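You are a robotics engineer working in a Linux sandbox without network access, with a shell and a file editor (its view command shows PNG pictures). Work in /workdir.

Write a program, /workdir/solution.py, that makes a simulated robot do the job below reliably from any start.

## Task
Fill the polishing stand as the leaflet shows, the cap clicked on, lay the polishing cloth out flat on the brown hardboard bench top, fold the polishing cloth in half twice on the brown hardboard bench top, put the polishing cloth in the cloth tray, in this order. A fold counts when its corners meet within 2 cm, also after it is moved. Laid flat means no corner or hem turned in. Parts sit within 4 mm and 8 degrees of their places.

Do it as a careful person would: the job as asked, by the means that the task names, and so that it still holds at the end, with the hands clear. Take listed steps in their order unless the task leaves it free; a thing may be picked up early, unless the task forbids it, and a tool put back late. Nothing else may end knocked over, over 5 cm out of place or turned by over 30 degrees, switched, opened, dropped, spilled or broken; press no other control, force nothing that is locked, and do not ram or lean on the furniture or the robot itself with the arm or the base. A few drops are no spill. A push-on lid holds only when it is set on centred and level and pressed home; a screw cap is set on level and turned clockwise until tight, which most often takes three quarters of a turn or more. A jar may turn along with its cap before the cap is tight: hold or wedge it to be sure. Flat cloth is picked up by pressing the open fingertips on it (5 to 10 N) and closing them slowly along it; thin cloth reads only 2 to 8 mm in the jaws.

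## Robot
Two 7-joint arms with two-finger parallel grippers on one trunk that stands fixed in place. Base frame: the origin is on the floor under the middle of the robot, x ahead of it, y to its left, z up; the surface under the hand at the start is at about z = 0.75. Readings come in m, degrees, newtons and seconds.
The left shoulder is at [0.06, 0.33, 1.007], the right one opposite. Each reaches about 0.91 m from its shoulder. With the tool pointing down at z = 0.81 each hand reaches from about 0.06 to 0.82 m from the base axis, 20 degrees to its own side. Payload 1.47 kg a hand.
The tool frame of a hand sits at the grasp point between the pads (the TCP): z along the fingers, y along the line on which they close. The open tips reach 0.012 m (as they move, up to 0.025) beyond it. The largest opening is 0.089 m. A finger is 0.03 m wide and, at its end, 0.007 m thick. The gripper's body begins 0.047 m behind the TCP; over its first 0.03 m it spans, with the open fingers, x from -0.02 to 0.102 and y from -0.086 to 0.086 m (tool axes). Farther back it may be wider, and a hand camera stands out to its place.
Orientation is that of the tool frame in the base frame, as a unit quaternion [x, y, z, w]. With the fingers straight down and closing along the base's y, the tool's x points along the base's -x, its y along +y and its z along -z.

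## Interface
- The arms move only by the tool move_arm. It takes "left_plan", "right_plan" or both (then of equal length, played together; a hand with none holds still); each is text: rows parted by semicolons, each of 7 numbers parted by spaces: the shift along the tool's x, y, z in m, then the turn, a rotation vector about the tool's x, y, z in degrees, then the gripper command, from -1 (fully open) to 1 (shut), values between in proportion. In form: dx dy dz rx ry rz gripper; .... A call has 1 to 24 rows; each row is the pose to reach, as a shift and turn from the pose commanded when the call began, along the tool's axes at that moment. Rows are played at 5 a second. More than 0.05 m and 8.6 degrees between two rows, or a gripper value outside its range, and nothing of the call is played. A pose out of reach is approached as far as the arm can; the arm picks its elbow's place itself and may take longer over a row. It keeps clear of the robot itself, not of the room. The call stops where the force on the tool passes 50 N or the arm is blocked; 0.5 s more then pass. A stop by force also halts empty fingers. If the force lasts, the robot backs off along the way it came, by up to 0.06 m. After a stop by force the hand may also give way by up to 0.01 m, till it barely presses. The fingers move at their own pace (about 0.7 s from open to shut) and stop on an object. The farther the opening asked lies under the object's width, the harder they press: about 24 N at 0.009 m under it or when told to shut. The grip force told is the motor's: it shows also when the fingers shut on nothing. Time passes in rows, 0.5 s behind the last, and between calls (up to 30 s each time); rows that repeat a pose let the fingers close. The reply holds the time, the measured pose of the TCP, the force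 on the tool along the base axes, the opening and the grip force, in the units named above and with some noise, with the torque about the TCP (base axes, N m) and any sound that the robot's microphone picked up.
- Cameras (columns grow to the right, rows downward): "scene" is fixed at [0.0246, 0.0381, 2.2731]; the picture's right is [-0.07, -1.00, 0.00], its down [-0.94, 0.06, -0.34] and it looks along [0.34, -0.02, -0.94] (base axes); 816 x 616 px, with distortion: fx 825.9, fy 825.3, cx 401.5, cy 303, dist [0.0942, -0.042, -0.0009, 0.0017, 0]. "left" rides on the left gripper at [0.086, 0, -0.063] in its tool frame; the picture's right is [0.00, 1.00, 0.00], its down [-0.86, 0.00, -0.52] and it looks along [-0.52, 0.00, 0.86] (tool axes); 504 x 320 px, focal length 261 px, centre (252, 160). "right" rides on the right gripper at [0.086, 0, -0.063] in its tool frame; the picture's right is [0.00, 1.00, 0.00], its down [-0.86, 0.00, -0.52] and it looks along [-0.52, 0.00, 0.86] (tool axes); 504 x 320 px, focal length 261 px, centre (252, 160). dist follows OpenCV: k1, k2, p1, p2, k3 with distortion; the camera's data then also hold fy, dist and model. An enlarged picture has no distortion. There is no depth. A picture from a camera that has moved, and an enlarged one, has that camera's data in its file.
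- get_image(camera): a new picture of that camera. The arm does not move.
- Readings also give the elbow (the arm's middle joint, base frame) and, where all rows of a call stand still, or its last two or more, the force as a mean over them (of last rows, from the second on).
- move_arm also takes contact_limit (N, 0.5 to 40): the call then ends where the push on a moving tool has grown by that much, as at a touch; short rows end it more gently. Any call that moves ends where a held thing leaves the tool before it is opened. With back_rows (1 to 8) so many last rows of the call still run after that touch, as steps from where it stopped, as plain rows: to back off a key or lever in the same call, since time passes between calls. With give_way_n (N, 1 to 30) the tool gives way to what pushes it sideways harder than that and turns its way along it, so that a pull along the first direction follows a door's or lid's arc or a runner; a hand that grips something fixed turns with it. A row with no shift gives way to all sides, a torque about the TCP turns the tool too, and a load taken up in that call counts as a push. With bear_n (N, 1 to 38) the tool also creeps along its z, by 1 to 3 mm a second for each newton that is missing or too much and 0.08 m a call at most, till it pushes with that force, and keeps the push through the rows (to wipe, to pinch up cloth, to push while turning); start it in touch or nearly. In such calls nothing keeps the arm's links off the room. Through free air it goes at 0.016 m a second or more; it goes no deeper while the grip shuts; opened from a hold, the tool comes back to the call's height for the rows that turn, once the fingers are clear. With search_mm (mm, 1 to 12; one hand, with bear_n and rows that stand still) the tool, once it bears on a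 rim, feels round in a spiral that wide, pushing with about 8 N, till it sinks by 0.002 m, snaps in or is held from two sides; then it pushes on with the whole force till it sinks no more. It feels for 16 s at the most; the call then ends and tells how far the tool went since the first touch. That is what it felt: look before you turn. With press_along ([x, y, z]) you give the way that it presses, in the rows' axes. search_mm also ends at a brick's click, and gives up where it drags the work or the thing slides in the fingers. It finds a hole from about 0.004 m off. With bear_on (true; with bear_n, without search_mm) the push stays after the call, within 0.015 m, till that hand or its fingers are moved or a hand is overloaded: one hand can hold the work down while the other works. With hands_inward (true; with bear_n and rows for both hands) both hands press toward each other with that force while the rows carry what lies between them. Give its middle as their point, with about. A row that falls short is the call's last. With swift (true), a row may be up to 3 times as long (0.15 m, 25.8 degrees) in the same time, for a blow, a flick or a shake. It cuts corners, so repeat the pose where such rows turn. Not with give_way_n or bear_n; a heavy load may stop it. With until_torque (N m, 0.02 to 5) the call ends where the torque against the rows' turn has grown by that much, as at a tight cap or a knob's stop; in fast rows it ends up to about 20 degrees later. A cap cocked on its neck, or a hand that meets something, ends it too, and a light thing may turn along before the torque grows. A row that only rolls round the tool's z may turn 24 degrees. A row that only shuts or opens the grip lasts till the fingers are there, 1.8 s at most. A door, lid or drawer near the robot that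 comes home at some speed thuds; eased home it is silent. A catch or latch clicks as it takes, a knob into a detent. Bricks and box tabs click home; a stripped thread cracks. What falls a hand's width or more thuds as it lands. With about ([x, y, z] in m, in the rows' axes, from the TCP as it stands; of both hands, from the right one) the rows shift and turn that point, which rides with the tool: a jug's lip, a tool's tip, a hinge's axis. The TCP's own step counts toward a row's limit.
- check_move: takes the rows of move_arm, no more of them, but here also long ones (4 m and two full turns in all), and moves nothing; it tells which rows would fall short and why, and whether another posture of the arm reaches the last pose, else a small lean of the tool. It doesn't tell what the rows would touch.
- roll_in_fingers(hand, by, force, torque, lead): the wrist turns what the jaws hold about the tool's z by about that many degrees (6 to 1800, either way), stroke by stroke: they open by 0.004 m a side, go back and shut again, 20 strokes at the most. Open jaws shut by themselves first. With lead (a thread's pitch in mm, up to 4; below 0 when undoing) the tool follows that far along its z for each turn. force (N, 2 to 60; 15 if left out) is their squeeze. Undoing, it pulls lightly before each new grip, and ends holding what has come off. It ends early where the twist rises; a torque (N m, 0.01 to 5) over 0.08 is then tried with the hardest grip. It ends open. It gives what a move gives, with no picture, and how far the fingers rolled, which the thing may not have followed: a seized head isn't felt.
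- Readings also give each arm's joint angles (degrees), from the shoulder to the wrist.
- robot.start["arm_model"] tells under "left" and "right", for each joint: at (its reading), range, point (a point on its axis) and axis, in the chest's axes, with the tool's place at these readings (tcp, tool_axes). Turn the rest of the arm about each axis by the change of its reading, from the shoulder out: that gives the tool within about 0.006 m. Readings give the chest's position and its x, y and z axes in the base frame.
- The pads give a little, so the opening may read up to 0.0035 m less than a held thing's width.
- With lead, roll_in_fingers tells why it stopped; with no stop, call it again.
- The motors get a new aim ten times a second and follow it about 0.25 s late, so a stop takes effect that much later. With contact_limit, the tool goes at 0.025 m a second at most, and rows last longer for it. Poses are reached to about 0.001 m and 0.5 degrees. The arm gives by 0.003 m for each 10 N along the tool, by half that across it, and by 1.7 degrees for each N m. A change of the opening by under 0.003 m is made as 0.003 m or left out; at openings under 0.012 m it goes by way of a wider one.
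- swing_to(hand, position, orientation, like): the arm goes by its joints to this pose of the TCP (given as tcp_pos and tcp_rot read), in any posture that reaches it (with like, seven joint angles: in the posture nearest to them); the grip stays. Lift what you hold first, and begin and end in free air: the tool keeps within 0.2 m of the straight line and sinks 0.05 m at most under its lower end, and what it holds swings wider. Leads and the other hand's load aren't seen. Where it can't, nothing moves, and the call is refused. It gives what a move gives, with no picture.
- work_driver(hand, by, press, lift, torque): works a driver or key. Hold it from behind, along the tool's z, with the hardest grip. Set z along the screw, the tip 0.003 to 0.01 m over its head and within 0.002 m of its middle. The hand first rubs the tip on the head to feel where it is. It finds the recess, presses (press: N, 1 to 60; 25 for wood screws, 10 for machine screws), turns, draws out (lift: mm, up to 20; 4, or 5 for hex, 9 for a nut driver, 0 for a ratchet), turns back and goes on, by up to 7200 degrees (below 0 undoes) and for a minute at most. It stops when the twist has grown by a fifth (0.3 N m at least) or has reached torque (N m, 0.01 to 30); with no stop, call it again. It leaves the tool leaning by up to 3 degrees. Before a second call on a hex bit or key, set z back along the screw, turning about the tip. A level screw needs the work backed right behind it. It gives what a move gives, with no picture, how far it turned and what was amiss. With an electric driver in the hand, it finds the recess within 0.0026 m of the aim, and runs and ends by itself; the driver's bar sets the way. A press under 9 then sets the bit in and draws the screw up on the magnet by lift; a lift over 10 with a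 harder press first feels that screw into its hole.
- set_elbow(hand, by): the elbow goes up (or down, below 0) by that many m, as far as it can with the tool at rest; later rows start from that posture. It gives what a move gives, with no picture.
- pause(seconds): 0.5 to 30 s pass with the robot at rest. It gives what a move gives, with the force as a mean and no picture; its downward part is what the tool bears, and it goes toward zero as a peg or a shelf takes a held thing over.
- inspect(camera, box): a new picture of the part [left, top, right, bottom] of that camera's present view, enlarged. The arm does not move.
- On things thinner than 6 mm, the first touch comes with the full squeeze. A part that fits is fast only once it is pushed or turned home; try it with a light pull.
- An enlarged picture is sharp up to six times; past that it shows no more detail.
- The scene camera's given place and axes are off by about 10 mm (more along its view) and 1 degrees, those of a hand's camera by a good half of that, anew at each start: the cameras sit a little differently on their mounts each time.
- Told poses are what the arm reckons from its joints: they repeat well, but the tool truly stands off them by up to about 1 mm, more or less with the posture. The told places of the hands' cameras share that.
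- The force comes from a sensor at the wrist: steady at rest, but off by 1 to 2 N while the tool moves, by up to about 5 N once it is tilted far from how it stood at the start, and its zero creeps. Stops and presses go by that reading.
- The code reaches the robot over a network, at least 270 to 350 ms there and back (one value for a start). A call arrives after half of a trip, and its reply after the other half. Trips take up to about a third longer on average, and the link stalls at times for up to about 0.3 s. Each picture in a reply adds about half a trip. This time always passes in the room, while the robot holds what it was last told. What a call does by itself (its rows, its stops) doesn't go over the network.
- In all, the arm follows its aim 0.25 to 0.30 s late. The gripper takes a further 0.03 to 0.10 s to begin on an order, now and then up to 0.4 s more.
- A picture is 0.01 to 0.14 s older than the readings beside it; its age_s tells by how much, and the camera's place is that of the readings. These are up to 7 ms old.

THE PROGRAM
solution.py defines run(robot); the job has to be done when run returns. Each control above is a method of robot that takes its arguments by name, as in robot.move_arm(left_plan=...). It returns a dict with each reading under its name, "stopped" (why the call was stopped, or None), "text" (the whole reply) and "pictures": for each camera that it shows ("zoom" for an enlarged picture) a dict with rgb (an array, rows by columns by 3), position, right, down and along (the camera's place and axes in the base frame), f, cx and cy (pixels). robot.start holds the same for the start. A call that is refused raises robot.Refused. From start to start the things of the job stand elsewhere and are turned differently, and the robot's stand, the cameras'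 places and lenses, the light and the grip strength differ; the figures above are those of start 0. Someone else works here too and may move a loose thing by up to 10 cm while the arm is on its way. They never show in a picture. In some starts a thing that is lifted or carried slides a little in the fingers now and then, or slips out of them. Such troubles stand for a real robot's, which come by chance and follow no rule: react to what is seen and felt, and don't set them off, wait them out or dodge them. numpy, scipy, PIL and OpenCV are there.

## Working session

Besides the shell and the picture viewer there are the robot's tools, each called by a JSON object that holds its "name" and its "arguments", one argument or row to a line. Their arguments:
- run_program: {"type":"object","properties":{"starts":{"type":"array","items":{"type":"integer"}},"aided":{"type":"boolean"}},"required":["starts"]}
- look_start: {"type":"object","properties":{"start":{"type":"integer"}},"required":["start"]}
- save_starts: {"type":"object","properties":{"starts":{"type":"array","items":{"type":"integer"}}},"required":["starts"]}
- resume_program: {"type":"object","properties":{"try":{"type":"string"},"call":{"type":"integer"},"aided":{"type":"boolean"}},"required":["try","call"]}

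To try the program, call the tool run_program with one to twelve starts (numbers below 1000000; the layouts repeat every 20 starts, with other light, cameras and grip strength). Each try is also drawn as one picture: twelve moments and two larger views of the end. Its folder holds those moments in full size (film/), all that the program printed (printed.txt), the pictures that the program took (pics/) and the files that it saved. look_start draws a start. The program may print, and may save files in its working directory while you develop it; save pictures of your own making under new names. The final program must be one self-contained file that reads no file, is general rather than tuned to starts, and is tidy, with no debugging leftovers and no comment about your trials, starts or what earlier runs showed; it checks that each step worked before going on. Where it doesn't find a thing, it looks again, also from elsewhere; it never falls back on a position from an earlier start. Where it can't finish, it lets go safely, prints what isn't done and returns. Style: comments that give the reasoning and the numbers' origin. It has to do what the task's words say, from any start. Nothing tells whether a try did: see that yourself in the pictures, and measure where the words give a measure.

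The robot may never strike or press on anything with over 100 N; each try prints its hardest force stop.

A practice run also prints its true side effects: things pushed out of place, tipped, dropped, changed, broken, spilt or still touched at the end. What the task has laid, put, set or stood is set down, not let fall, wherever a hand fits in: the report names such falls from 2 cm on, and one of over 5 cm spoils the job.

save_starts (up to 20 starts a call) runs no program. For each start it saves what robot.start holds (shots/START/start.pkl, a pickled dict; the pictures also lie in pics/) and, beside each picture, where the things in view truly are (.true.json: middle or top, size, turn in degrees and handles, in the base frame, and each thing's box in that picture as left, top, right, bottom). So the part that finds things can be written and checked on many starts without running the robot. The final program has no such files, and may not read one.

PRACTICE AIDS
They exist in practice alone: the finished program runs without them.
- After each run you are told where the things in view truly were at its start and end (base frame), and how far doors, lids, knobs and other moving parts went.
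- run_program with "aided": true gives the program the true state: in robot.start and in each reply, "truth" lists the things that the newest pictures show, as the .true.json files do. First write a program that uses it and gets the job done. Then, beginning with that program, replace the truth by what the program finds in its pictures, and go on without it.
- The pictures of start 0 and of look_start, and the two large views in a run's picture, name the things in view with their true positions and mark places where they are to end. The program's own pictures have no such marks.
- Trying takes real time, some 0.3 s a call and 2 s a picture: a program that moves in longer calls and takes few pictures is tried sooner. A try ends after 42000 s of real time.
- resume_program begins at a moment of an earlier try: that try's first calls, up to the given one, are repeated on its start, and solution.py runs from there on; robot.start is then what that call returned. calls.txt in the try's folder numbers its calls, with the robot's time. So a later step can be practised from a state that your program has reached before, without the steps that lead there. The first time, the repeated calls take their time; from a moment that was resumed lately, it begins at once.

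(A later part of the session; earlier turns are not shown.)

```bash
cd /workdir && cat src/50_outline.py src/70_cloth.py
```

```text
# ----------------------------------------------------------------------------
# The cloth as the cameras see it
# ----------------------------------------------------------------------------

SIDE = 0.312            # of the square cloth's outline when it lies flat, m
THICKNESS = 0.002


class Corner:
    """A pointed place of the outline.

    `before` and `after` are the directions of the two edges away from it, going
    anticlockwise; `flaw` tells how unlike a true corner of the cloth it is, and
    `way` how far round the outline it lies.
    """

    def __init__(self, xy, before, after, flaw, way):
        self.xy, self.before, self.after, self.flaw, self.way = xy, before, after, flaw, way
        self.inward = unit(before + after)


class Outline:
    """The cloth's footprint: what all views agree to be yellow at the bench's level."""

    def __init__(self, views, chart, z):
        self.chart, self.views = chart, views
        points = chart.points(z + THICKNESS)
        seen = sum(view.sample(view.clear, points) for view in views)
        other = sum(view.sample((1 - view.mask("yellow")) * view.clear, points) for view in views)
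        yellow = ((seen > 0.9) & (other < 0.5 * np.maximum(1, seen - 1))).astype(np.uint8)
        yellow = cv2.morphologyEx(yellow, cv2.MORPH_CLOSE, np.ones((3, 3), np.uint8))
        contours, _ = cv2.findContours(yellow, cv2.RETR_EXTERNAL, cv2.CHAIN_APPROX_NONE)
        contour = max(contours, key=cv2.contourArea, default=np.zeros((1, 1, 2), np.int32))
        self.area = cv2.contourArea(contour) * chart.cell ** 2
        self.share = self.area / SIDE ** 2
        self.mask = cv2.drawContours(np.zeros_like(yellow), [contour], -1, 1, -1)
        self.points = chart.place(contour[:, 0])
        if cv2.contourArea(self.points.astype(np.float32), True) < 0:
            self.points = self.points[::-1]
        self.length = cv2.arcLength(contour, True) * chart.cell
        self.middle = chart.low + np.array(ndimage.center_of_mass(self.mask)) * chart.cell
        self.whole = bool(np.all(seen[cv2.dilate(self.mask, np.ones((5, 5), np.uint8)) > 0] > 0.9))

    @cached_property
    def corners(self):
        """The places where two straight edges meet at about a right angle, anticlockwise."""
        way = np.r_[0, np.cumsum(np.linalg.norm(np.diff(self.points, axis=0), axis=1))]
        points = np.array([np.interp(np.arange(0, way[-1], 0.002), way, axis) for axis in self.points.T]).T
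        found = []
        for k in range(len(points)):
            sides = [points[(k + sense * np.arange(3, 19)) % len(points)] for sense in (-1, 1)]
            lines = [np.linalg.svd(side - side.mean(axis=0))[2][0] for side in sides]
            before, after = [line * np.sign(line @ (side[-1] - side[0])) for line, side in zip(lines, sides)]
            angle, xy, flaw = wrap(heading(before) - heading(after)), points[k], 99.0
            if 20 < angle < 140:
                s = np.linalg.solve(np.c_[before, -after], sides[1].mean(axis=0) - sides[0].mean(axis=0))[0]
                point = sides[0].mean(axis=0) + s * before
                bent = sum(np.std((side - point) @ left_of(line)) for side, line in zip(sides, lines))
                blunt = np.linalg.norm(point - xy)
                xy, flaw = point if blunt < 0.005 else xy, abs(angle - 88) / 25 + bent / 0.002 + blunt / 0.004
            found.append(Corner(xy, before, after, flaw, 0.002 * k))
        least = ndimage.minimum_filter1d([corner.flaw for corner in found], 21, mode="wrap")
        return [corner for corner, best in zip(found, least) if corner.flaw == best < 99]

    @cached_property
    def quad(self):
        """The four corners that span the largest area, anticlockwise."""
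        hull = cv2.approxPolyDP(cv2.convexHull((1000 * self.points).astype(np.float32)), 1.5, True)[:, 0] / 1000
        fours = hull[list(itertools.combinations(range(len(hull)), 4))] if len(hull) > 3 else self.box[None]
        a, b = fours[:, 2] - fours[:, 0], fours[:, 3] - fours[:, 1]
        areas = a[:, 0] * b[:, 1] - a[:, 1] * b[:, 0]
        best = np.abs(areas).argmax()
        quad = fours[best][::1 if areas[best] > 0 else -1].astype(float)
        # The picture blunts a corner; where its edges meet is truer.
        return np.array([next((corner.xy for corner in self.corners if np.linalg.norm(corner.xy - xy) < 0.006), xy)
                         for xy in quad])

    @property
    def sides(self):
        return np.linalg.norm(self.quad - np.roll(self.quad, -1, axis=0), axis=1)

    @property
    def diagonals(self):
        return np.linalg.norm(self.quad[:2] - self.quad[2:], axis=1)

    @property
    def waviness(self):
        """How far the outline strays from the straight lines between its four corners."""
        quad = (1000 * self.quad).astype(np.float32)
        return max(abs(cv2.pointPolygonTest(quad, (float(x), float(y)), True)) for x, y in 1000 * self.points[::3]) / 1000

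    @cached_property
    def box(self):
        """The corners of the least rectangle round the outline."""
        return cv2.boxPoints(cv2.minAreaRect((1000 * self.points).astype(np.float32))).astype(float) / 1000

    def axes(self, near):
        """Middle of that rectangle, its axis nearest to a direction, and its size along and across that."""
        u, v = sorted((self.box[1] - self.box[0], self.box[2] - self.box[1]), key=lambda e: -abs(unit(e) @ near))
        return self.box.mean(axis=0), unit(u) * np.sign(u @ near), np.linalg.norm(u), np.linalg.norm(v)

    def depth(self, xy):
        """How far inside the outline a place lies; below zero outside."""
        return cv2.pointPolygonTest((1000 * self.points).astype(np.float32), (1000.0 * xy[0], 1000.0 * xy[1]), True) / 1000

    def gap(self, toward):
        """How far the cloth stays from the box's corner in a direction; 0 if it has a sharp corner there."""
        middle = self.box.mean(axis=0)
        apex = max(self.box, key=lambda xy: unit(xy - middle) @ direction(toward))
        tip = max(self.points, key=lambda xy: xy @ direction(toward))
        sharp = any(corner.flaw < 2.0 and np.linalg.norm(corner.xy - tip) < 0.007 for corner in self.corners)
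        gap = -self.depth(apex)
        # The picture's blur and a slight curl blunt a corner by up to 8 mm.
        return 0.0 if sharp or gap < 0.008 else gap

    def is_flat(self, slack=0.012):
        """A corner turned in by as little as 15 mm bends the outline by 20; a pleat takes area and length.

        `slack` is how much a side may fall short. The weave may lie a little skew.
        """
        return (self.whole and self.share > 0.99 and self.waviness < 0.011
                and SIDE - slack < self.sides.min() and self.sides.max() < SIDE + 0.014
                and np.abs(self.diagonals - math.sqrt(2) * SIDE).max() < 0.02)

    def is_folded(self, times):
        """Whether the outline is the half or the quarter of the square that folds with meeting corners give."""
        short, long = sorted(self.axes(X)[2:])
        return (self.whole and abs(self.share * 2 ** times - 1.03) < 0.09
                and short < 0.172 and long < (0.335 if times == 1 else 0.178))

    def extent(self, origin, toward, width, percentile=50):
        """How far the cloth reaches from a point on it, measured over some width."""
        ahead, aside = (self.points - origin) @ toward, (self.points - origin) @ left_of(toward)
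        ahead = ahead[(ahead > 0) & (np.abs(aside) < width / 2)]
        return np.percentile(ahead, percentile) if len(ahead) else 0.0

    def differs(self, view, xy, z):
        """The shares of the cloth and of the bare bench round a place that a new view shows otherwise."""
        offsets = np.stack(np.mgrid[-0.06:0.061:0.003, -0.06:0.061:0.003], -1)
        points = np.dstack([xy + offsets, np.full(offsets.shape[:2], z + THICKNESS)])
        was, now = self.chart.lookup(self.mask, points[..., :2]) > 0.5, view.sample(view.mask("yellow"), points) > 0.5
        seen = view.sees(points)
        return (seen & was & ~now).sum() / max(seen.sum(), 1), (seen & ~was & now).sum() / max(seen.sum(), 1)
# ----------------------------------------------------------------------------
# The cloth's place of work
# ----------------------------------------------------------------------------

# Camera x, y from the stand's, yaw and pitch for looking over the right arm's side.
TRAY_SURVEY = [(0.42, -0.35, 60, 25), (0.50, -0.45, 95, 10), (0.56, -0.45, 15, 38), (0.47, -0.60, 0, 27),
               (0.54, -0.75, -25, 38), (0.50, -0.75, -70, 10)]


class Workplace:
    """The free part of the bench between the stand and the tray, and the cloth on it."""

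    def __init__(self, rig, bench, stand, standing):
        self.rig, self.bench, self.z = rig, bench, bench.z
        self.left, self.right = rig.arms
        self.stand, self.standing = stand, standing
        self.hands = Hands(rig, bench, standing)
        self.tray = self.fixtures = self.site = None

    def begin(self):
        """Calibrate the right camera, find the tray and choose where to work."""
        self.rig.park(self.left)
        self.search_tray()
        self.choose_site()

    def search_tray(self):
        for turned in (0, 15, -15):
            views = self.rig.views_from(self.right, [
                camera_pose([x, self.stand.T[1, 3] + y, self.z + SURVEY_HEIGHT - 0.04 * (k % 2)], yaw + turned, pitch)
                for k, (x, y, yaw, pitch) in enumerate(TRAY_SURVEY)], self.z + 0.25)
            mount, _, agreed = fit_mount(views, self.z, 0.0003)
            log("right mount", mount, agreed)  #D
            if agreed >= 30:
                self.right.mount = mount
            for view in views:
                view.correct(self.right.mount)
            self.bench.add(views)
            if self.find_tray(views):
                return
        raise Trouble("the tray was not found")

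    def look_at_tray(self):
        """Find the tray anew, as it may have been moved; returns the outline of the cloth in or near it."""
        self.rig.park(self.left)
        for _ in range(2):
            centre = self.tray.T[:2, 3]
            views = self.rig.views_from(self.right, [
                camera_pose(at(centre + side * 0.06 * Y - 0.02 * X, self.z + 0.4), 0, 27) for side in (1, -1)], self.z + 0.2)
            if self.find_tray(views):
                break
            self.search_tray()
        return Outline(views, Chart(centre - 0.42, centre + 0.42, 0.001), self.z + TRAY_FLOOR)

    def beyond_tray(self, points):
        """How far places lie outside the tray's floor; below zero inside."""
        return np.abs((points - self.tray.T[:2, 3]) @ self.tray.T[:2, :2]).max(axis=-1) - (TRAY_HALF - 0.004)

    def find_tray(self, views):
        beside = self.bench.chart.points(0)[..., 1] < self.stand.T[1, 3] - 0.3
        T, rating = find_fixture(TRAY, [view.besides("yellow") for view in views],
                                 self.bench.chart, self.z, self.bench.top * beside)
        log("tray", T[:2, 3], heading(T[:, 0]), rating)  #D
        if rating > 0.25:
            self.tray = Thing(TRAY, T)
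            walls = [polyline(rectangle([0, 0], half, half, z), 0.004)[0]
                     for half in (TRAY_HALF, TRAY_HALF - 0.004) for z in np.linspace(0.002, TRAY_TOP, 6)]
            walls = moved(T, np.concatenate(walls))
            self.hands.obstacles = np.concatenate([self.standing, walls])
            self.fixtures = spatial.cKDTree(np.concatenate([self.stand.cloud, walls])[:, :2])
        return rating > 0.25

    def choose_site(self):
        """The middle of the square in which the flat cloth has the most room and is best within reach."""
        things = [self.stand.cloud[::5], self.tray.cloud[::20], self.bench.leaflet[self.bench.leaflet[:, 2] < self.z + 0.02]]

        def merit(xy):
            corners = rectangle(xy, SIDE / 2, SIDE / 2, 0)[:, :2]
            reach = [np.linalg.norm(corner - arm.shoulder) for corner, arm in
                     zip(corners, (self.right, self.right, self.left, self.left))]
            stand, tray, leaflet = [np.abs(points[:, :2] - xy).max(axis=1).min() - SIDE / 2 for points in things]
            margins = np.array([self.bench.margin(corners) - 0.015, stand - 0.005, tray, leaflet + 0.01,
                                min(reach) - 0.19, 0.77 - max(reach)])
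            return -np.exp(-margins / 0.015).sum()

        middle = self.stand.T[:2, 3] + [-0.09, -0.335]
        self.site = max((middle + offset for offset in itertools.product(np.arange(-0.05, 0.06, 0.01),
                                                                         np.arange(-0.06, 0.06, 0.005))), key=merit)
        log("site", self.site, self.site - middle, merit(self.site))  #D

    @property
    def edge(self):
        """The x of the bench's front edge."""
        return next(x for x in np.arange(self.site[0], 0, -0.002) if self.bench.margin([x, self.site[1]]) < 0.002)

    def look(self):
        """The cloth's outline from both hands' cameras; they move if it is not all in view."""
        centre = self.site
        for arm in self.rig.arms:
            self.rig.unwind(arm)
        for aside in (None, (0, 0), (0, -0.15), (0, 0.15), (0.1, 0), (0, 0)):
            self.rig.travel({arm: (*camera_pose(at(centre + side * 0.14 * Y, self.z + 0.45), 0, 24), OPEN)
                             for arm, side in ((self.left, 1), (self.right, -1))}, self.z + CROSSING + 0.03, ROW_STEP)
            outline = Outline([self.rig.look(arm) for arm in self.rig.arms],
                              Chart(centre - 0.42, centre + 0.42, 0.001), self.z)
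            found = outline.area > 0.08 * SIDE ** 2
            if found and (outline.whole or aside is not None):
                return outline
            centre = np.clip(outline.middle, self.site - 0.15, self.site + 0.15) if found else self.site + (aside or 0)
        raise Trouble("the cloth was not found")

    def in_place(self, outline, spots):
        """Whether the cloth still lies under the hands as it was seen; someone may have moved it."""
        arm = max(spots, key=lambda arm: arm is self.right)
        lost, gained = outline.differs(self.rig.look(arm), spots[arm], self.z)
        log("   differs %.2f %.2f" % (lost, gained))  #D
        return lost < 0.15

    def poise(self, outline, stance, opening):
        """Go over a stance; returns {arm: xy} to come down on, or nothing if the cloth is not there."""
        spots = dict(zip(self.rig.arms, stance.spots))
        stop = self.hands.glide(self.hands.approach(stance), 0.04, opening)
        log("   poised", stop) if stop else None  #D
        return spots if not stop and self.in_place(outline, spots) else {}

    def run_up(self, last, toward, longest):
        """How far behind the hands' last stance hanging cloth can come down on the bare bench."""
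        hem = np.linspace(*last.but(half=last.half + 0.03).spots, 20)
        for far in np.arange(longest, 0, -0.005):
            line = hem - far * toward
            if self.bench.margin(line) > 0.01 and self.fixtures.query(line)[0].min() > 0.005:
                return far
        return 0.0

    def steer(self, outline, start, way):
        """Slide the cloth under two fingertips so that `start` on it passes the way's (place, turn) pairs.

        The cloth is stiff enough in its plane to follow as a whole. False if the hands cannot do it.
        """
        hands, total = self.hands, way[-1][1]
        grips = []
        for angle, ahead, half, outward in itertools.product(range(-90, 91, 15), (0.035, 0.0, 0.07), (0.09, 0.06), (0, 90)):
            # Pressing on the far half leaves the near hem free to pass over the bench's edge.
            grip = Stance(start + ahead * direction(-total), 0.0, angle, half, (angle + outward, angle - outward))
            if min(outline.depth(xy) for xy in grip.spots) > 0.015 and (outward or half > 0.08):
                grips.append((abs(angle + total / 2) + 500 * abs(ahead - 0.035) + 1000 * (0.09 - half) + outward / 3, grip))
        for _, grip in sorted(grips, key=lambda entry: entry[0])[:40]:
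            stances = [grip.turned(by, xy + spun(grip.middle - start, by)) for xy, by in way]
            if self.bench.margin([s.spots for s in stances]) > 0.022 and hands.allows(stances) and hands.can_take(grip):
                break
        else:
            log("  no way to steer")  #D
            return False
        log("  steer by %.0f angle %.0f half %.2f" % (total, grip.angle, grip.half), grip.yaws, grip.middle - start)  #D
        spots = self.poise(outline, grip, 0.0)
        if spots and hands.land(spots, SLIDE):
            stop = hands.slide(blended([grip] + stances, 2))
            log("   slid", stop, self.left.force, self.right.force)  #D
        hands.withdraw(self.rig.arms)
        return True

    def recentre(self, outline, by=0.0):
        return self.steer(outline, outline.middle, [((outline.middle + self.site) / 2, by / 2), (self.site, by)])

    def align(self, outline, side, goal):
        """Bring the folded cloth to the site, with the side that faces about `side` toward `goal`.

        Returns its outline and that side's direction then.
        """
        for _ in range(4):
            middle, side, _, _ = outline.axes(side)
            by = wrap(heading(goal) - heading(side))
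            if abs(by) < 10 and np.linalg.norm(middle - self.site) < 0.025:
                break
            side = goal if self.swivel(outline, by) else side
            outline = self.look()
        return outline, side

    def swivel(self, outline, by):
        """Turn the folded cloth under one hand's open fingertips and slide it to the site; False if it was not there."""
        rig, hands, start = self.rig, self.hands, outline.box.mean(axis=0)
        radius = np.linalg.norm(outline.points - start, axis=1).max()
        # It turns where its corners pass the stand and the tray and stay on the bench.
        pivot = max((self.site + offset for offset in itertools.product(np.arange(-0.06, 0.065, 0.01), repeat=2)),
                    key=lambda xy: min(self.fixtures.query(xy)[0], self.bench.margin(xy) + 0.01, radius + 0.015)
                    - 0.05 * np.linalg.norm(xy - self.site))
        arm = min(rig.arms, key=lambda arm: np.linalg.norm(self.site - arm.shoulder))
        short = min(outline.box[1] - outline.box[0], outline.box[2] - outline.box[1], key=np.linalg.norm)
        easy = arm.azimuth(start) - by / 2
        yaw = easy + wrap(heading(short) - easy, 180)
        rig.park(rig.other(arm))
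        rig.travel({arm: (at(start, self.z + POISED), tool(yaw), OPEN)}, self.z + CROSSING)
        landed = self.in_place(outline, {arm: start}) and hands.land({arm: start}, 2 * SLIDE)
        if landed:
            way = [(pivot, 0), (pivot, by), (self.site, by)]
            stop = rig.follow({arm: [(at(xy, arm.p[2]), tool(yaw + turned), None) for xy, turned in way]}, 0.01,
                              onward=True, bear_n=2 * SLIDE)
            log("   swivelled", arm.name, "%.0f" % by, pivot - self.site, stop, arm.force)  #D
        hands.withdraw([arm])
        return landed
```

```bash
cd /workdir && cat src/72_flatten.py src/74_fold.py
```

```text
# ----------------------------------------------------------------------------
# Laying the cloth out flat
# ----------------------------------------------------------------------------

# A corner is pinched along its diagonal, so far in that the outer finger is wholly on the cloth.
CORNER_OPENING, CORNER_INSET = 0.055, 0.047
# Fingertips behind their last place and over the bench while they lay hanging cloth down. Its
# low hem touches first and is dragged for some centimetres, which draws the sheet straight.
LAY_OPEN = [(0.345, 0.27), (0.28, 0.235), (0.16, 0.14), (0.04, 0.045), (0.0, 0.022)]
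HANG = 0.33             # fingertips over the bench when the cloth hangs free from two corners
NEARLY_OPEN = 0.78      # from this share of its area on, what is amiss lies along the hems


class Spreader:
    """Opens the heap by lifting, then combs out turned corners and pulls out pleats."""

    def __init__(self, place):
        self.place, self.hands, self.rig, self.z = place, place.hands, place.rig, place.z
        self.spoiled = []                  # places where a pinch has failed or has just let go

    def flatten(self):
        """Work on the cloth until it lies flat; returns its outline."""
        lifts, done, best = 0, [], 0.0
        for _ in range(40):
            outline = self.place.look()
            # What has been tried stays in doubt until the cloth lies more open than before.
            if outline.share > best + 0.05:
                best, self.spoiled = outline.share, self.spoiled[-2:]
            # After much tidying, a lack of length that is too slight for a turned hem will do.
            if outline.is_flat(0.008 if len(done) < 5 else 0.012):
                return outline
            if self.place.beyond_tray(outline.points).min() < -0.02:
                self.gather(outline)
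                continue
            if outline.share > NEARLY_OPEN and len(done) < 8 and self.tidy(outline, done):
                lifts, best, self.spoiled = 0, 0.0, []
                continue
            lifts, done = lifts + 1, []
            if lifts % 6 and self.spread(outline):
                continue
            if np.linalg.norm(outline.middle - self.place.site) < 0.03 or not self.place.recentre(outline):
                self.gather(outline)
        raise Trouble("the cloth does not lie flat")

    # Lifting

    def doubt(self, corner):
        return corner.flaw + 3.0 * sum(np.linalg.norm(corner.xy - xy) < 0.05 for xy in self.spoiled)

    def pairs(self, outline):
        """Pairs of corners, anticlockwise, the likeliest ends of one hem first."""
        pairs = []
        for a, b in itertools.permutations(outline.corners, 2):
            chord, way = b.xy - a.xy, (b.way - a.way) % outline.length
            if 0.1 < np.linalg.norm(chord) < SIDE + 0.013 and way < 0.42:
                between = [c.flaw for c in outline.corners if 0.03 < (c.way - a.way) % outline.length < way - 0.03]
                cost = (self.doubt(a) + self.doubt(b) + 1.5 * (2 - (a.after - b.before) @ unit(chord))
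                        + 2 * max(0.0, 2.5 - min(between, default=9)) + 20 * max(0.0, way - SIDE - 0.02)
                        + 20 * max(0.0, 0.2 - way))
                pairs.append((cost, a, b))
        return sorted(pairs, key=lambda pair: pair[0])

    def corner_grips(self, arm, corner, end, angle):
        """A hand's ways to pinch a corner: cost, spot, yaw, pitch, and its yaw when the cloth is laid.

        `end` is the corner's inward direction then, and `angle` the turn from there back to now.
        """
        grips = []
        for deeper, turned, side in itertools.product((0.0, 0.02), (0, 25, -25), (90, -90)):
            xy, last = corner.xy + (CORNER_INSET + deeper) * corner.inward, wrap(end + side + turned)
            yaw = last + angle + wrap(heading(corner.inward) + side + turned - last - angle)
            pitch = self.hands.pitch_for(arm, xy, yaw, CORNER_OPENING)
            if pitch is not None:
                grips.append((abs(turned) / 30 + 40 * deeper + abs(pitch) / 30 + abs(yaw - arm.azimuth(xy)) / 600,
                              xy, yaw, pitch, last))
        return sorted(grips, key=lambda grip: grip[0])[:3]

    def spread_plans(self, outline):
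        """Ways to take two corners and lay the cloth down by them, with their costs.

        With `sense` 1 the hands end near the robot, with -1 far from it. They turn with the
        cloth so that the same face stays up: a corner that is rolled over ends up turned in.
        """
        for (cost, a, b), sense in itertools.product(self.pairs(outline)[:8], (1, -1)):
            corners = (a, b)[::sense]
            angle = Stance.on(corners[0].xy, corners[1].xy).angle
            if abs(angle) > 110:
                continue
            for left, right in itertools.product(*[
                    self.corner_grips(arm, corner, 90 - 90 * sense - 45 * sense * hand, angle)
                    for arm, corner, hand in zip(self.rig.arms, corners, (1, -1))]):
                costs, spots, yaws, pitches, ends = zip(left, right)
                # Turning far in the air tangles a heap, and toward the robot there is more room to drag it.
                yield (cost + sum(costs) + (1 - outline.share) * (abs(angle) / 35 + 1.0 - sense),
                       Stance.on(*spots, yaws).but(pitches=pitches), ends, sense)

    def spread(self, outline):
        """Lift the cloth by two corners and lay it down by dragging; False if no two can be taken."""
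        hands, place = self.hands, self.place
        for cost, grip, ends, sense in sorted(self.spread_plans(outline), key=lambda plan: plan[0])[:40]:
            last = Stance(place.site - sense * (SIDE / 2 - 0.033) * X, LAY_OPEN[-1][1], 0.0, 0.123, ends)
            start = place.run_up(last, -sense * X, LAY_OPEN[0][0])
            hang = last.but(middle=last.middle + sense * start * X, height=HANG, half=grip.half)
            lift = [grip.toward(hang, share).but(height=min(HANG, 0.08 + 0.4 * share)) for share in np.arange(1, 7) / 6]
            if hands.can_take(grip, CORNER_OPENING) and hands.allows(lift + [last]):
                break
        else:
            log("  no way to spread")  #D
            return False
        log("  spread cost %.1f sense %d angle %.0f" % (cost, sense, grip.angle), grip.yaws, ends, grip.pitches, *grip.spots)  #D
        if self.take_corners(outline, grip):
            stop = hands.glide(lift)
            half = hands.stretch(0.275) if hands.hold() else last.half
            stop = hands.glide([last.but(middle=last.middle + sense * min(far, start) * X, height=height, half=half)
                                for far, height in LAY_OPEN])
            log("   laid", stop, *[arm.width for arm in self.rig.arms])  #D
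            self.spoiled += [arm.tip[:2] for arm in self.rig.arms]
            self.release_corners({arm: unit(arm.R[:2, 1] * np.sign(arm.R[:2, 1] @ (side * Y - sense * X)))
                                  for arm, side in zip(self.rig.arms, (1, -1))})
        return True

    def take_corners(self, outline, grip):
        """Pinch with both hands and lift a little; an empty hand tries once more, further in."""
        hands, spots = self.hands, self.place.poise(outline, grip, CORNER_OPENING)
        holding = hands.pinch(spots) if spots else []
        if len(holding) == 1:
            arm = self.rig.other(holding[0])
            inward = arm.R[:2, 1] * np.sign(arm.R[:2, 1] @ (outline.middle - spots[arm]))
            hands.shift({arm: [(0.03 * UP, 0.02), (at(0.012 * inward, 0.03), 0.065)]})
            hands.pinch({arm: spots[arm] + 0.012 * inward})
        if spots and hands.hold():
            hands.glide([grip.but(height=0.03), grip.but(height=0.08)], 0.02)
            if hands.hold():
                return True
            log("   lost on lifting", *[arm.width for arm in self.rig.arms])  #D
            hands.glide([grip.but(height=0.03)], 0.015)
        else:
            self.spoiled += [xy for arm, xy in spots.items() if arm.width <= ONE_LAYER]
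        hands.withdraw(self.rig.arms, 0.045)
        return False

    def release_corners(self, outward):
        """Set the pinched corners down and iron the pleats out as the fingers open.

        Coming down inward makes the loose tips trail outward. Then the inner
        fingers stay, while the outer ones draw the corners flat.
        """
        hands = self.hands
        hands.shift({arm: [(at(-0.012 * out, self.z + 0.007 - lowest(finger_boxes(0.0), arm.p, arm.R)), None)]
                     for arm, out in outward.items()}, 0.008)
        self.rig.stay(outward, 4, onward=True, bear_n=SLIDE)
        moves = {}
        for arm, out in outward.items():
            far = next((far for far in np.arange(0.045, 0, -0.005)
                        if hands.room(arm.p + at(out * far, 0), arm.R, CORNER_OPENING) > 0.004
                        and self.place.bench.margin(arm.tip[:2] + out * (far + 0.035)) > 0.005), 0.0)
            moves[arm] = ([(at(out * min(opening / 2, far), 0), opening) for opening in np.linspace(0, CORNER_OPENING, 8)[1:]]
                          + [(at(out * far, 0), None)])
        hands.shift(moves, 0.006, bear_n=SLIDE)
        hands.withdraw(list(outward))

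    def gather(self, outline):
        """Lift the cloth by one corner and trail it over the bench, which shakes out folds and bares others."""
        hands, place = self.hands, self.place
        options = []
        for corner, arm, side, deeper in itertools.product(outline.corners, self.rig.arms, (90, -90, 45, -45), (0, 0.03)):
            xy, yaw = corner.xy + (CORNER_INSET + deeper) * corner.inward, heading(corner.inward) + side
            yaw = arm.azimuth(xy) + wrap(yaw - arm.azimuth(xy))
            options.append((self.doubt(corner) + (abs(side) < 90) + 75 * deeper + abs(yaw - arm.azimuth(xy)) / 300
                            + 2 * np.linalg.norm(xy - arm.shoulder), arm, xy, yaw))
        options += [(99, arm, outline.middle, yaw) for arm in self.rig.arms for yaw in (0, 45, -45, 90, -90)]
        for _, arm, xy, yaw in sorted(options, key=lambda option: option[0]):
            pitch = hands.pitch_for(arm, xy, yaw, 0.065)
            if pitch is not None:
                break
        else:
            raise Trouble("the cloth is out of reach")
        log("  gather", arm.name, xy, yaw, pitch)  #D
        self.rig.park(self.rig.other(arm))
        self.rig.travel({arm: (*arm.leaning(at(xy, self.z + POISED), tool(yaw, pitch), 0.065), 0.065)},
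                        self.z + CROSSING + 0.02)
        self.spoiled.append(xy)
        if place.in_place(outline, {arm: xy}) and hands.pinch({arm: xy}):
            site, end = place.site, place.site - 0.13 * X
            way = [(xy, 0.1), ((xy + site) / 2, 0.3), (site + 0.1 * X, 0.44), (site + 0.12 * X, 0.33),
                   (site, 0.15), (end + 0.02 * X, 0.04), (end, 0.02)]
            self.rig.follow({arm: [(*arm.leaning(at(spot, self.z + height), tool(yaw * max(0, 1 - k / 2))), None)
                                   for k, (spot, height) in enumerate(way)]}, 0.03, onward=True)
            self.spoiled = [end]
        hands.withdraw([arm], 0.05)

    # Tidying

    def tidy(self, outline, done):
        """Pull if all corners lie bare, else comb. `done` lists (turn or None for a pull, share before)."""
        spin = wrap(heading(outline.box[1] - outline.box[0]), 90)
        gaps = {quarter: outline.gap(spin + 45 + 90 * quarter) for quarter in range(4)}     # from far left, anticlockwise
        turns = [by for by, _ in done if by is not None]
        futile = bool(done) and outline.share < done[-1][1] + 0.012
        pulled = [by is None for by, _ in done[-2:]]
        log("  tidy gaps", [round(1000 * gap) for gap in gaps.values()], "futile", futile)  #D
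        if max(gaps.values()) == 0 and not (futile and pulled == [True, True]) and self.pull(outline):
            done.append((None, outline.share))
            return True
        # The worst corner is brought to the front; a hem that is turned in shows only as a lack of length.
        _, _, length, width = outline.axes(X)
        worst = max(gaps, key=gaps.get)
        by = {0: 90, 3: -90}.get(worst, 0) if gaps[worst] else 0 if length < width else 90
        if by == 0 and turns[-1:] == [0] and (futile or len(turns) > 1 and turns[-2] == 0):
            by = 90 if gaps[0] >= gaps[3] else -90
        if by and not gaps[worst]:
            by = next((last for last in turns[::-1] if last), by)
        done.append((by, outline.share))
        return self.comb(outline, by - spin, max(gaps[worst], (SIDE - min(length, width)) / 1.4))

    def comb(self, outline, by, gap):
        """Turn the cloth, slide its near hem out over the bench's edge, and draw it back.

        What was folded under drops open out there, and the edge strokes it out on the way back.
        """
        place, edge = self.place, self.place.edge
        middle, _, length, _ = outline.axes(direction(-by))
        # A corner's flap reaches 1.4 times the gap that it leaves under the hem.
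        overhang = float(np.clip(1.4 * gap + 0.03, 0.055, 0.085))
        # The cloth turns where its corners keep farthest from the stand and the tray.
        pivot = max((np.array([edge + 0.16, y]) for y in place.site[1] + np.arange(-0.05, 0.055, 0.005)),
                    key=lambda xy: min(place.fixtures.query(xy)[0], 0.235) - 0.01 * abs(xy[1] - place.site[1]))
        turning = [(pivot, by * share) for share in np.linspace(0, 1, 5)] if abs(by) > 20 else []
        out = np.array([edge + length / 2 - overhang, pivot[1]])
        back = np.array([edge + 0.035 + SIDE - length / 2, place.site[1]])
        log("  comb by %.0f overhang %.0f" % (by, 1000 * overhang))  #D
        return place.steer(outline, middle, turning + [(out, by), (out, by), (back, by)])

    def pull(self, outline):
        """Press down the two corners that lie most too near each other, and slide them to where a flat square has them."""
        hands, quad, middle = self.hands, outline.quad, outline.quad.mean(axis=0)
        spin = heading(sum(spun(corner - middle, -90 * k) for k, corner in enumerate(quad)))
        goals = np.array([middle + (SIDE / math.sqrt(2) + 0.004) * direction(spin + 90 * k) for k in range(4)])
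        # A short side means a pleat, while a short diagonal may be a mere skew; it counts half.
        lack = {(k - 1, k): SIDE - outline.sides[k - 1] for k in range(4)}
        lack.update({(k, k + 2): (math.sqrt(2) * SIDE - outline.diagonals[k]) / 2 for k in range(2)})
        ends = sorted(max(lack, key=lack.get), key=lambda k: -quad[k][1])
        start = Stance.on(*[quad[k] + 0.03 * unit(middle - quad[k]) for k in ends])
        end = Stance.on(*[goals[k] + 0.03 * unit(middle - quad[k]) for k in ends])
        if self.place.bench.margin(start.spots + end.spots) < 0.02:
            return False
        for yaws in itertools.product((0, 45, -45, 90, -90), repeat=2):
            if hands.allows([end.but(yaws=yaws)]) and hands.can_take(start.but(yaws=yaws)):
                break
        else:
            return False
        log("  pull", *[(1000 * (goals[k] - quad[k])).round() for k in ends])  #D
        spots = self.place.poise(outline, start.but(yaws=yaws), 0.0)
        if spots and hands.land(spots, SLIDE):
            hands.slide([end.but(yaws=yaws)], 0.006)
        hands.withdraw(self.rig.arms)
        return True
# ----------------------------------------------------------------------------
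# Folding the cloth
# ----------------------------------------------------------------------------

FOLD_OPENING = 0.05
# The pinch is made this far short of the middle line, so that the far half hangs lower. Its hem
# touches down first and stays there, while the other half is dragged over it until the hems meet.
FOLD_BIAS = 0.02
# Fingertips behind their last place and over the bench while they lay the halves down. They never
# move ahead between the two hems' touchdowns, which would ruck the lower half.
LAY_FOLDED = [(0.19, 0.18), (0.16, 0.15), (0.155, 0.12), (0.12, 0.085), (0.065, 0.045), (0.04, 0.03)]
# Then on, up and opening: the trailing fingers stay while the grip opens, and push the standing crease over.
LEAVE_FOLDED = [(0.015, 0.0, 0.03), (0.03, -0.012, None), (0.07, -0.012, None)]

# For the left and the right hand: how far the fingers' outer edge stays inside the cloth's, and the wrist's
# leans away from the cloth, the best first. A pinch from above holds only the upper of two layers. So for
# the second fold the left hand leans far out and takes the lower hem, which the first fold leaves proud.
ANY_LEAN = (0, 3, -3, 7, -7, 12, -12, 18, -18)
FIRST_FOLD = ((0.004, ANY_LEAN), (0.004, ANY_LEAN))
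SECOND_FOLD = ((0.0, (24, 20, 28)), (0.006, (12, 6, 18, 0)))


class Folder:
    """Folds by pinching both ends of a middle line, lifting so that the halves hang, and laying them to one side."""

    def __init__(self, place):
        self.place, self.hands, self.rig = place, place.hands, place.rig

    def grips(self, outline, pinches):
        """The ways to take the middle line that runs from right to left, the easiest first."""
        middles = (outline.quad + np.roll(outline.quad, -1, axis=0)) / 2
        edges = np.roll(outline.quad, -1, axis=0) - outline.quad
        k = max(range(4), key=lambda k: unit(middles[k] - middles[k - 2])[1])
        along = unit(middles[k] - middles[k - 2])
        middle = (middles[k] + middles[k - 2]) / 2 - FOLD_BIAS * left_of(along)
        hands = []
        for arm, out, edge, (inset, leans) in zip(self.rig.arms, (along, -along), (-edges[k], edges[k - 2]), pinches):
            xy = middle + out * (outline.extent(middle, out, FOLD_OPENING + 0.014) - inset - FINGER_HALF)
            hands.append([])
            # The fingers close along the edge, which lays its halves on each other even if the cloth lies
            # a little skew. The camera is on the outer side or over the cloth.
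            for inward, (rank, lean) in itertools.product((-1, 1), enumerate(leans)):
                yaw = heading(edge) - 90 * inward * np.sign(out[1])
                if self.hands.pitch_for(arm, xy, yaw, FOLD_OPENING, [inward * lean]) is not None:
                    hands[-1].append((rank + abs(yaw - arm.azimuth(xy)) / 40,
                                      xy + out * FINGER_HALF * (1 - direction(lean)[0]), yaw, inward * lean))
        for left, right in sorted(itertools.product(*hands), key=lambda pair: pair[0][0] + pair[1][0]):
            _, spots, yaws, pitches = zip(left, right)
            yield Stance.on(*spots, yaws).but(pitches=pitches)

    def plan(self, outline, pinches):
        """The grip and the stances that lay the cloth down; None if the cloth has to lie otherwise for that."""
        for grip in itertools.islice(self.grips(outline, pinches), 60):
            last = grip.turned(-grip.angle, self.place.site - 0.06 * X)
            start = self.place.run_up(last, -X, LAY_FOLDED[0][0])
            lay = [last.but(middle=last.middle + min(far, start) * X, height=height) for far, height in LAY_FOLDED]
            lay = blended([grip.but(height=0.17), lay[0]], 3) + lay[1:]
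            if start > 0.15 and self.hands.can_take(grip, FOLD_OPENING) and self.hands.allows(lay):
                log("  fold angle %.0f to 0 start %.3f" % (grip.angle, start), grip.yaws, grip.pitches, *grip.spots)  #D
                return grip, lay
        log("  no way to fold")  #D
        return None

    def fold(self, outline, grip, lay):
        """One attempt at a fold, whose crease then faces the robot."""
        hands, spots = self.hands, self.place.poise(outline, grip, FOLD_OPENING)
        if not spots:
            return hands.withdraw(self.rig.arms)
        hands.pinch(spots)
        if hands.hold():
            hands.glide([grip.but(height=0.03), grip.but(height=0.06)], 0.012)
            log("   lifted", *[arm.width for arm in self.rig.arms])  #D
        if not hands.hold():
            return hands.unpinch(FOLD_OPENING)
        hands.glide([grip.but(height=0.17)], 0.015)
        half = hands.stretch(2 * grip.half + 0.008)
        hands.glide([stance.but(half=half) for stance in lay], 0.018)
        log("   laid", *[arm.width for arm in self.rig.arms])  #D
        hands.shift({arm: [(at(-on * X, up), opening) for on, up, opening in LEAVE_FOLDED] for arm in self.rig.arms}, 0.01)
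        hands.withdraw(self.rig.arms)

    def once(self, outline):
        """Fold the flat cloth; returns its outline then, or None if it has to be laid out anew."""
        for _ in range(4):
            plan = self.plan(outline, FIRST_FOLD)
            if plan:
                self.fold(outline, *plan)
            else:
                self.place.recentre(outline, -heading(outline.axes(X)[1]))
            outline = self.place.look()
            # A pinch that has missed leaves the cloth as it was.
            if not outline.is_flat():
                break
        return outline if outline.is_folded(1) else None

    def again(self, outline):
        """Turn the once folded cloth so that its hems face left, and fold it again; returns like `once`."""
        crease = -X
        for _ in range(4):
            outline, crease = self.place.align(outline, crease, -Y)
            plan = self.plan(outline, SECOND_FOLD) if outline.is_folded(1) else None
            if plan:
                self.fold(outline, *plan)
            outline = self.place.look()
            if not outline.is_folded(1):
                break
        return outline if outline.is_folded(2) else None
```

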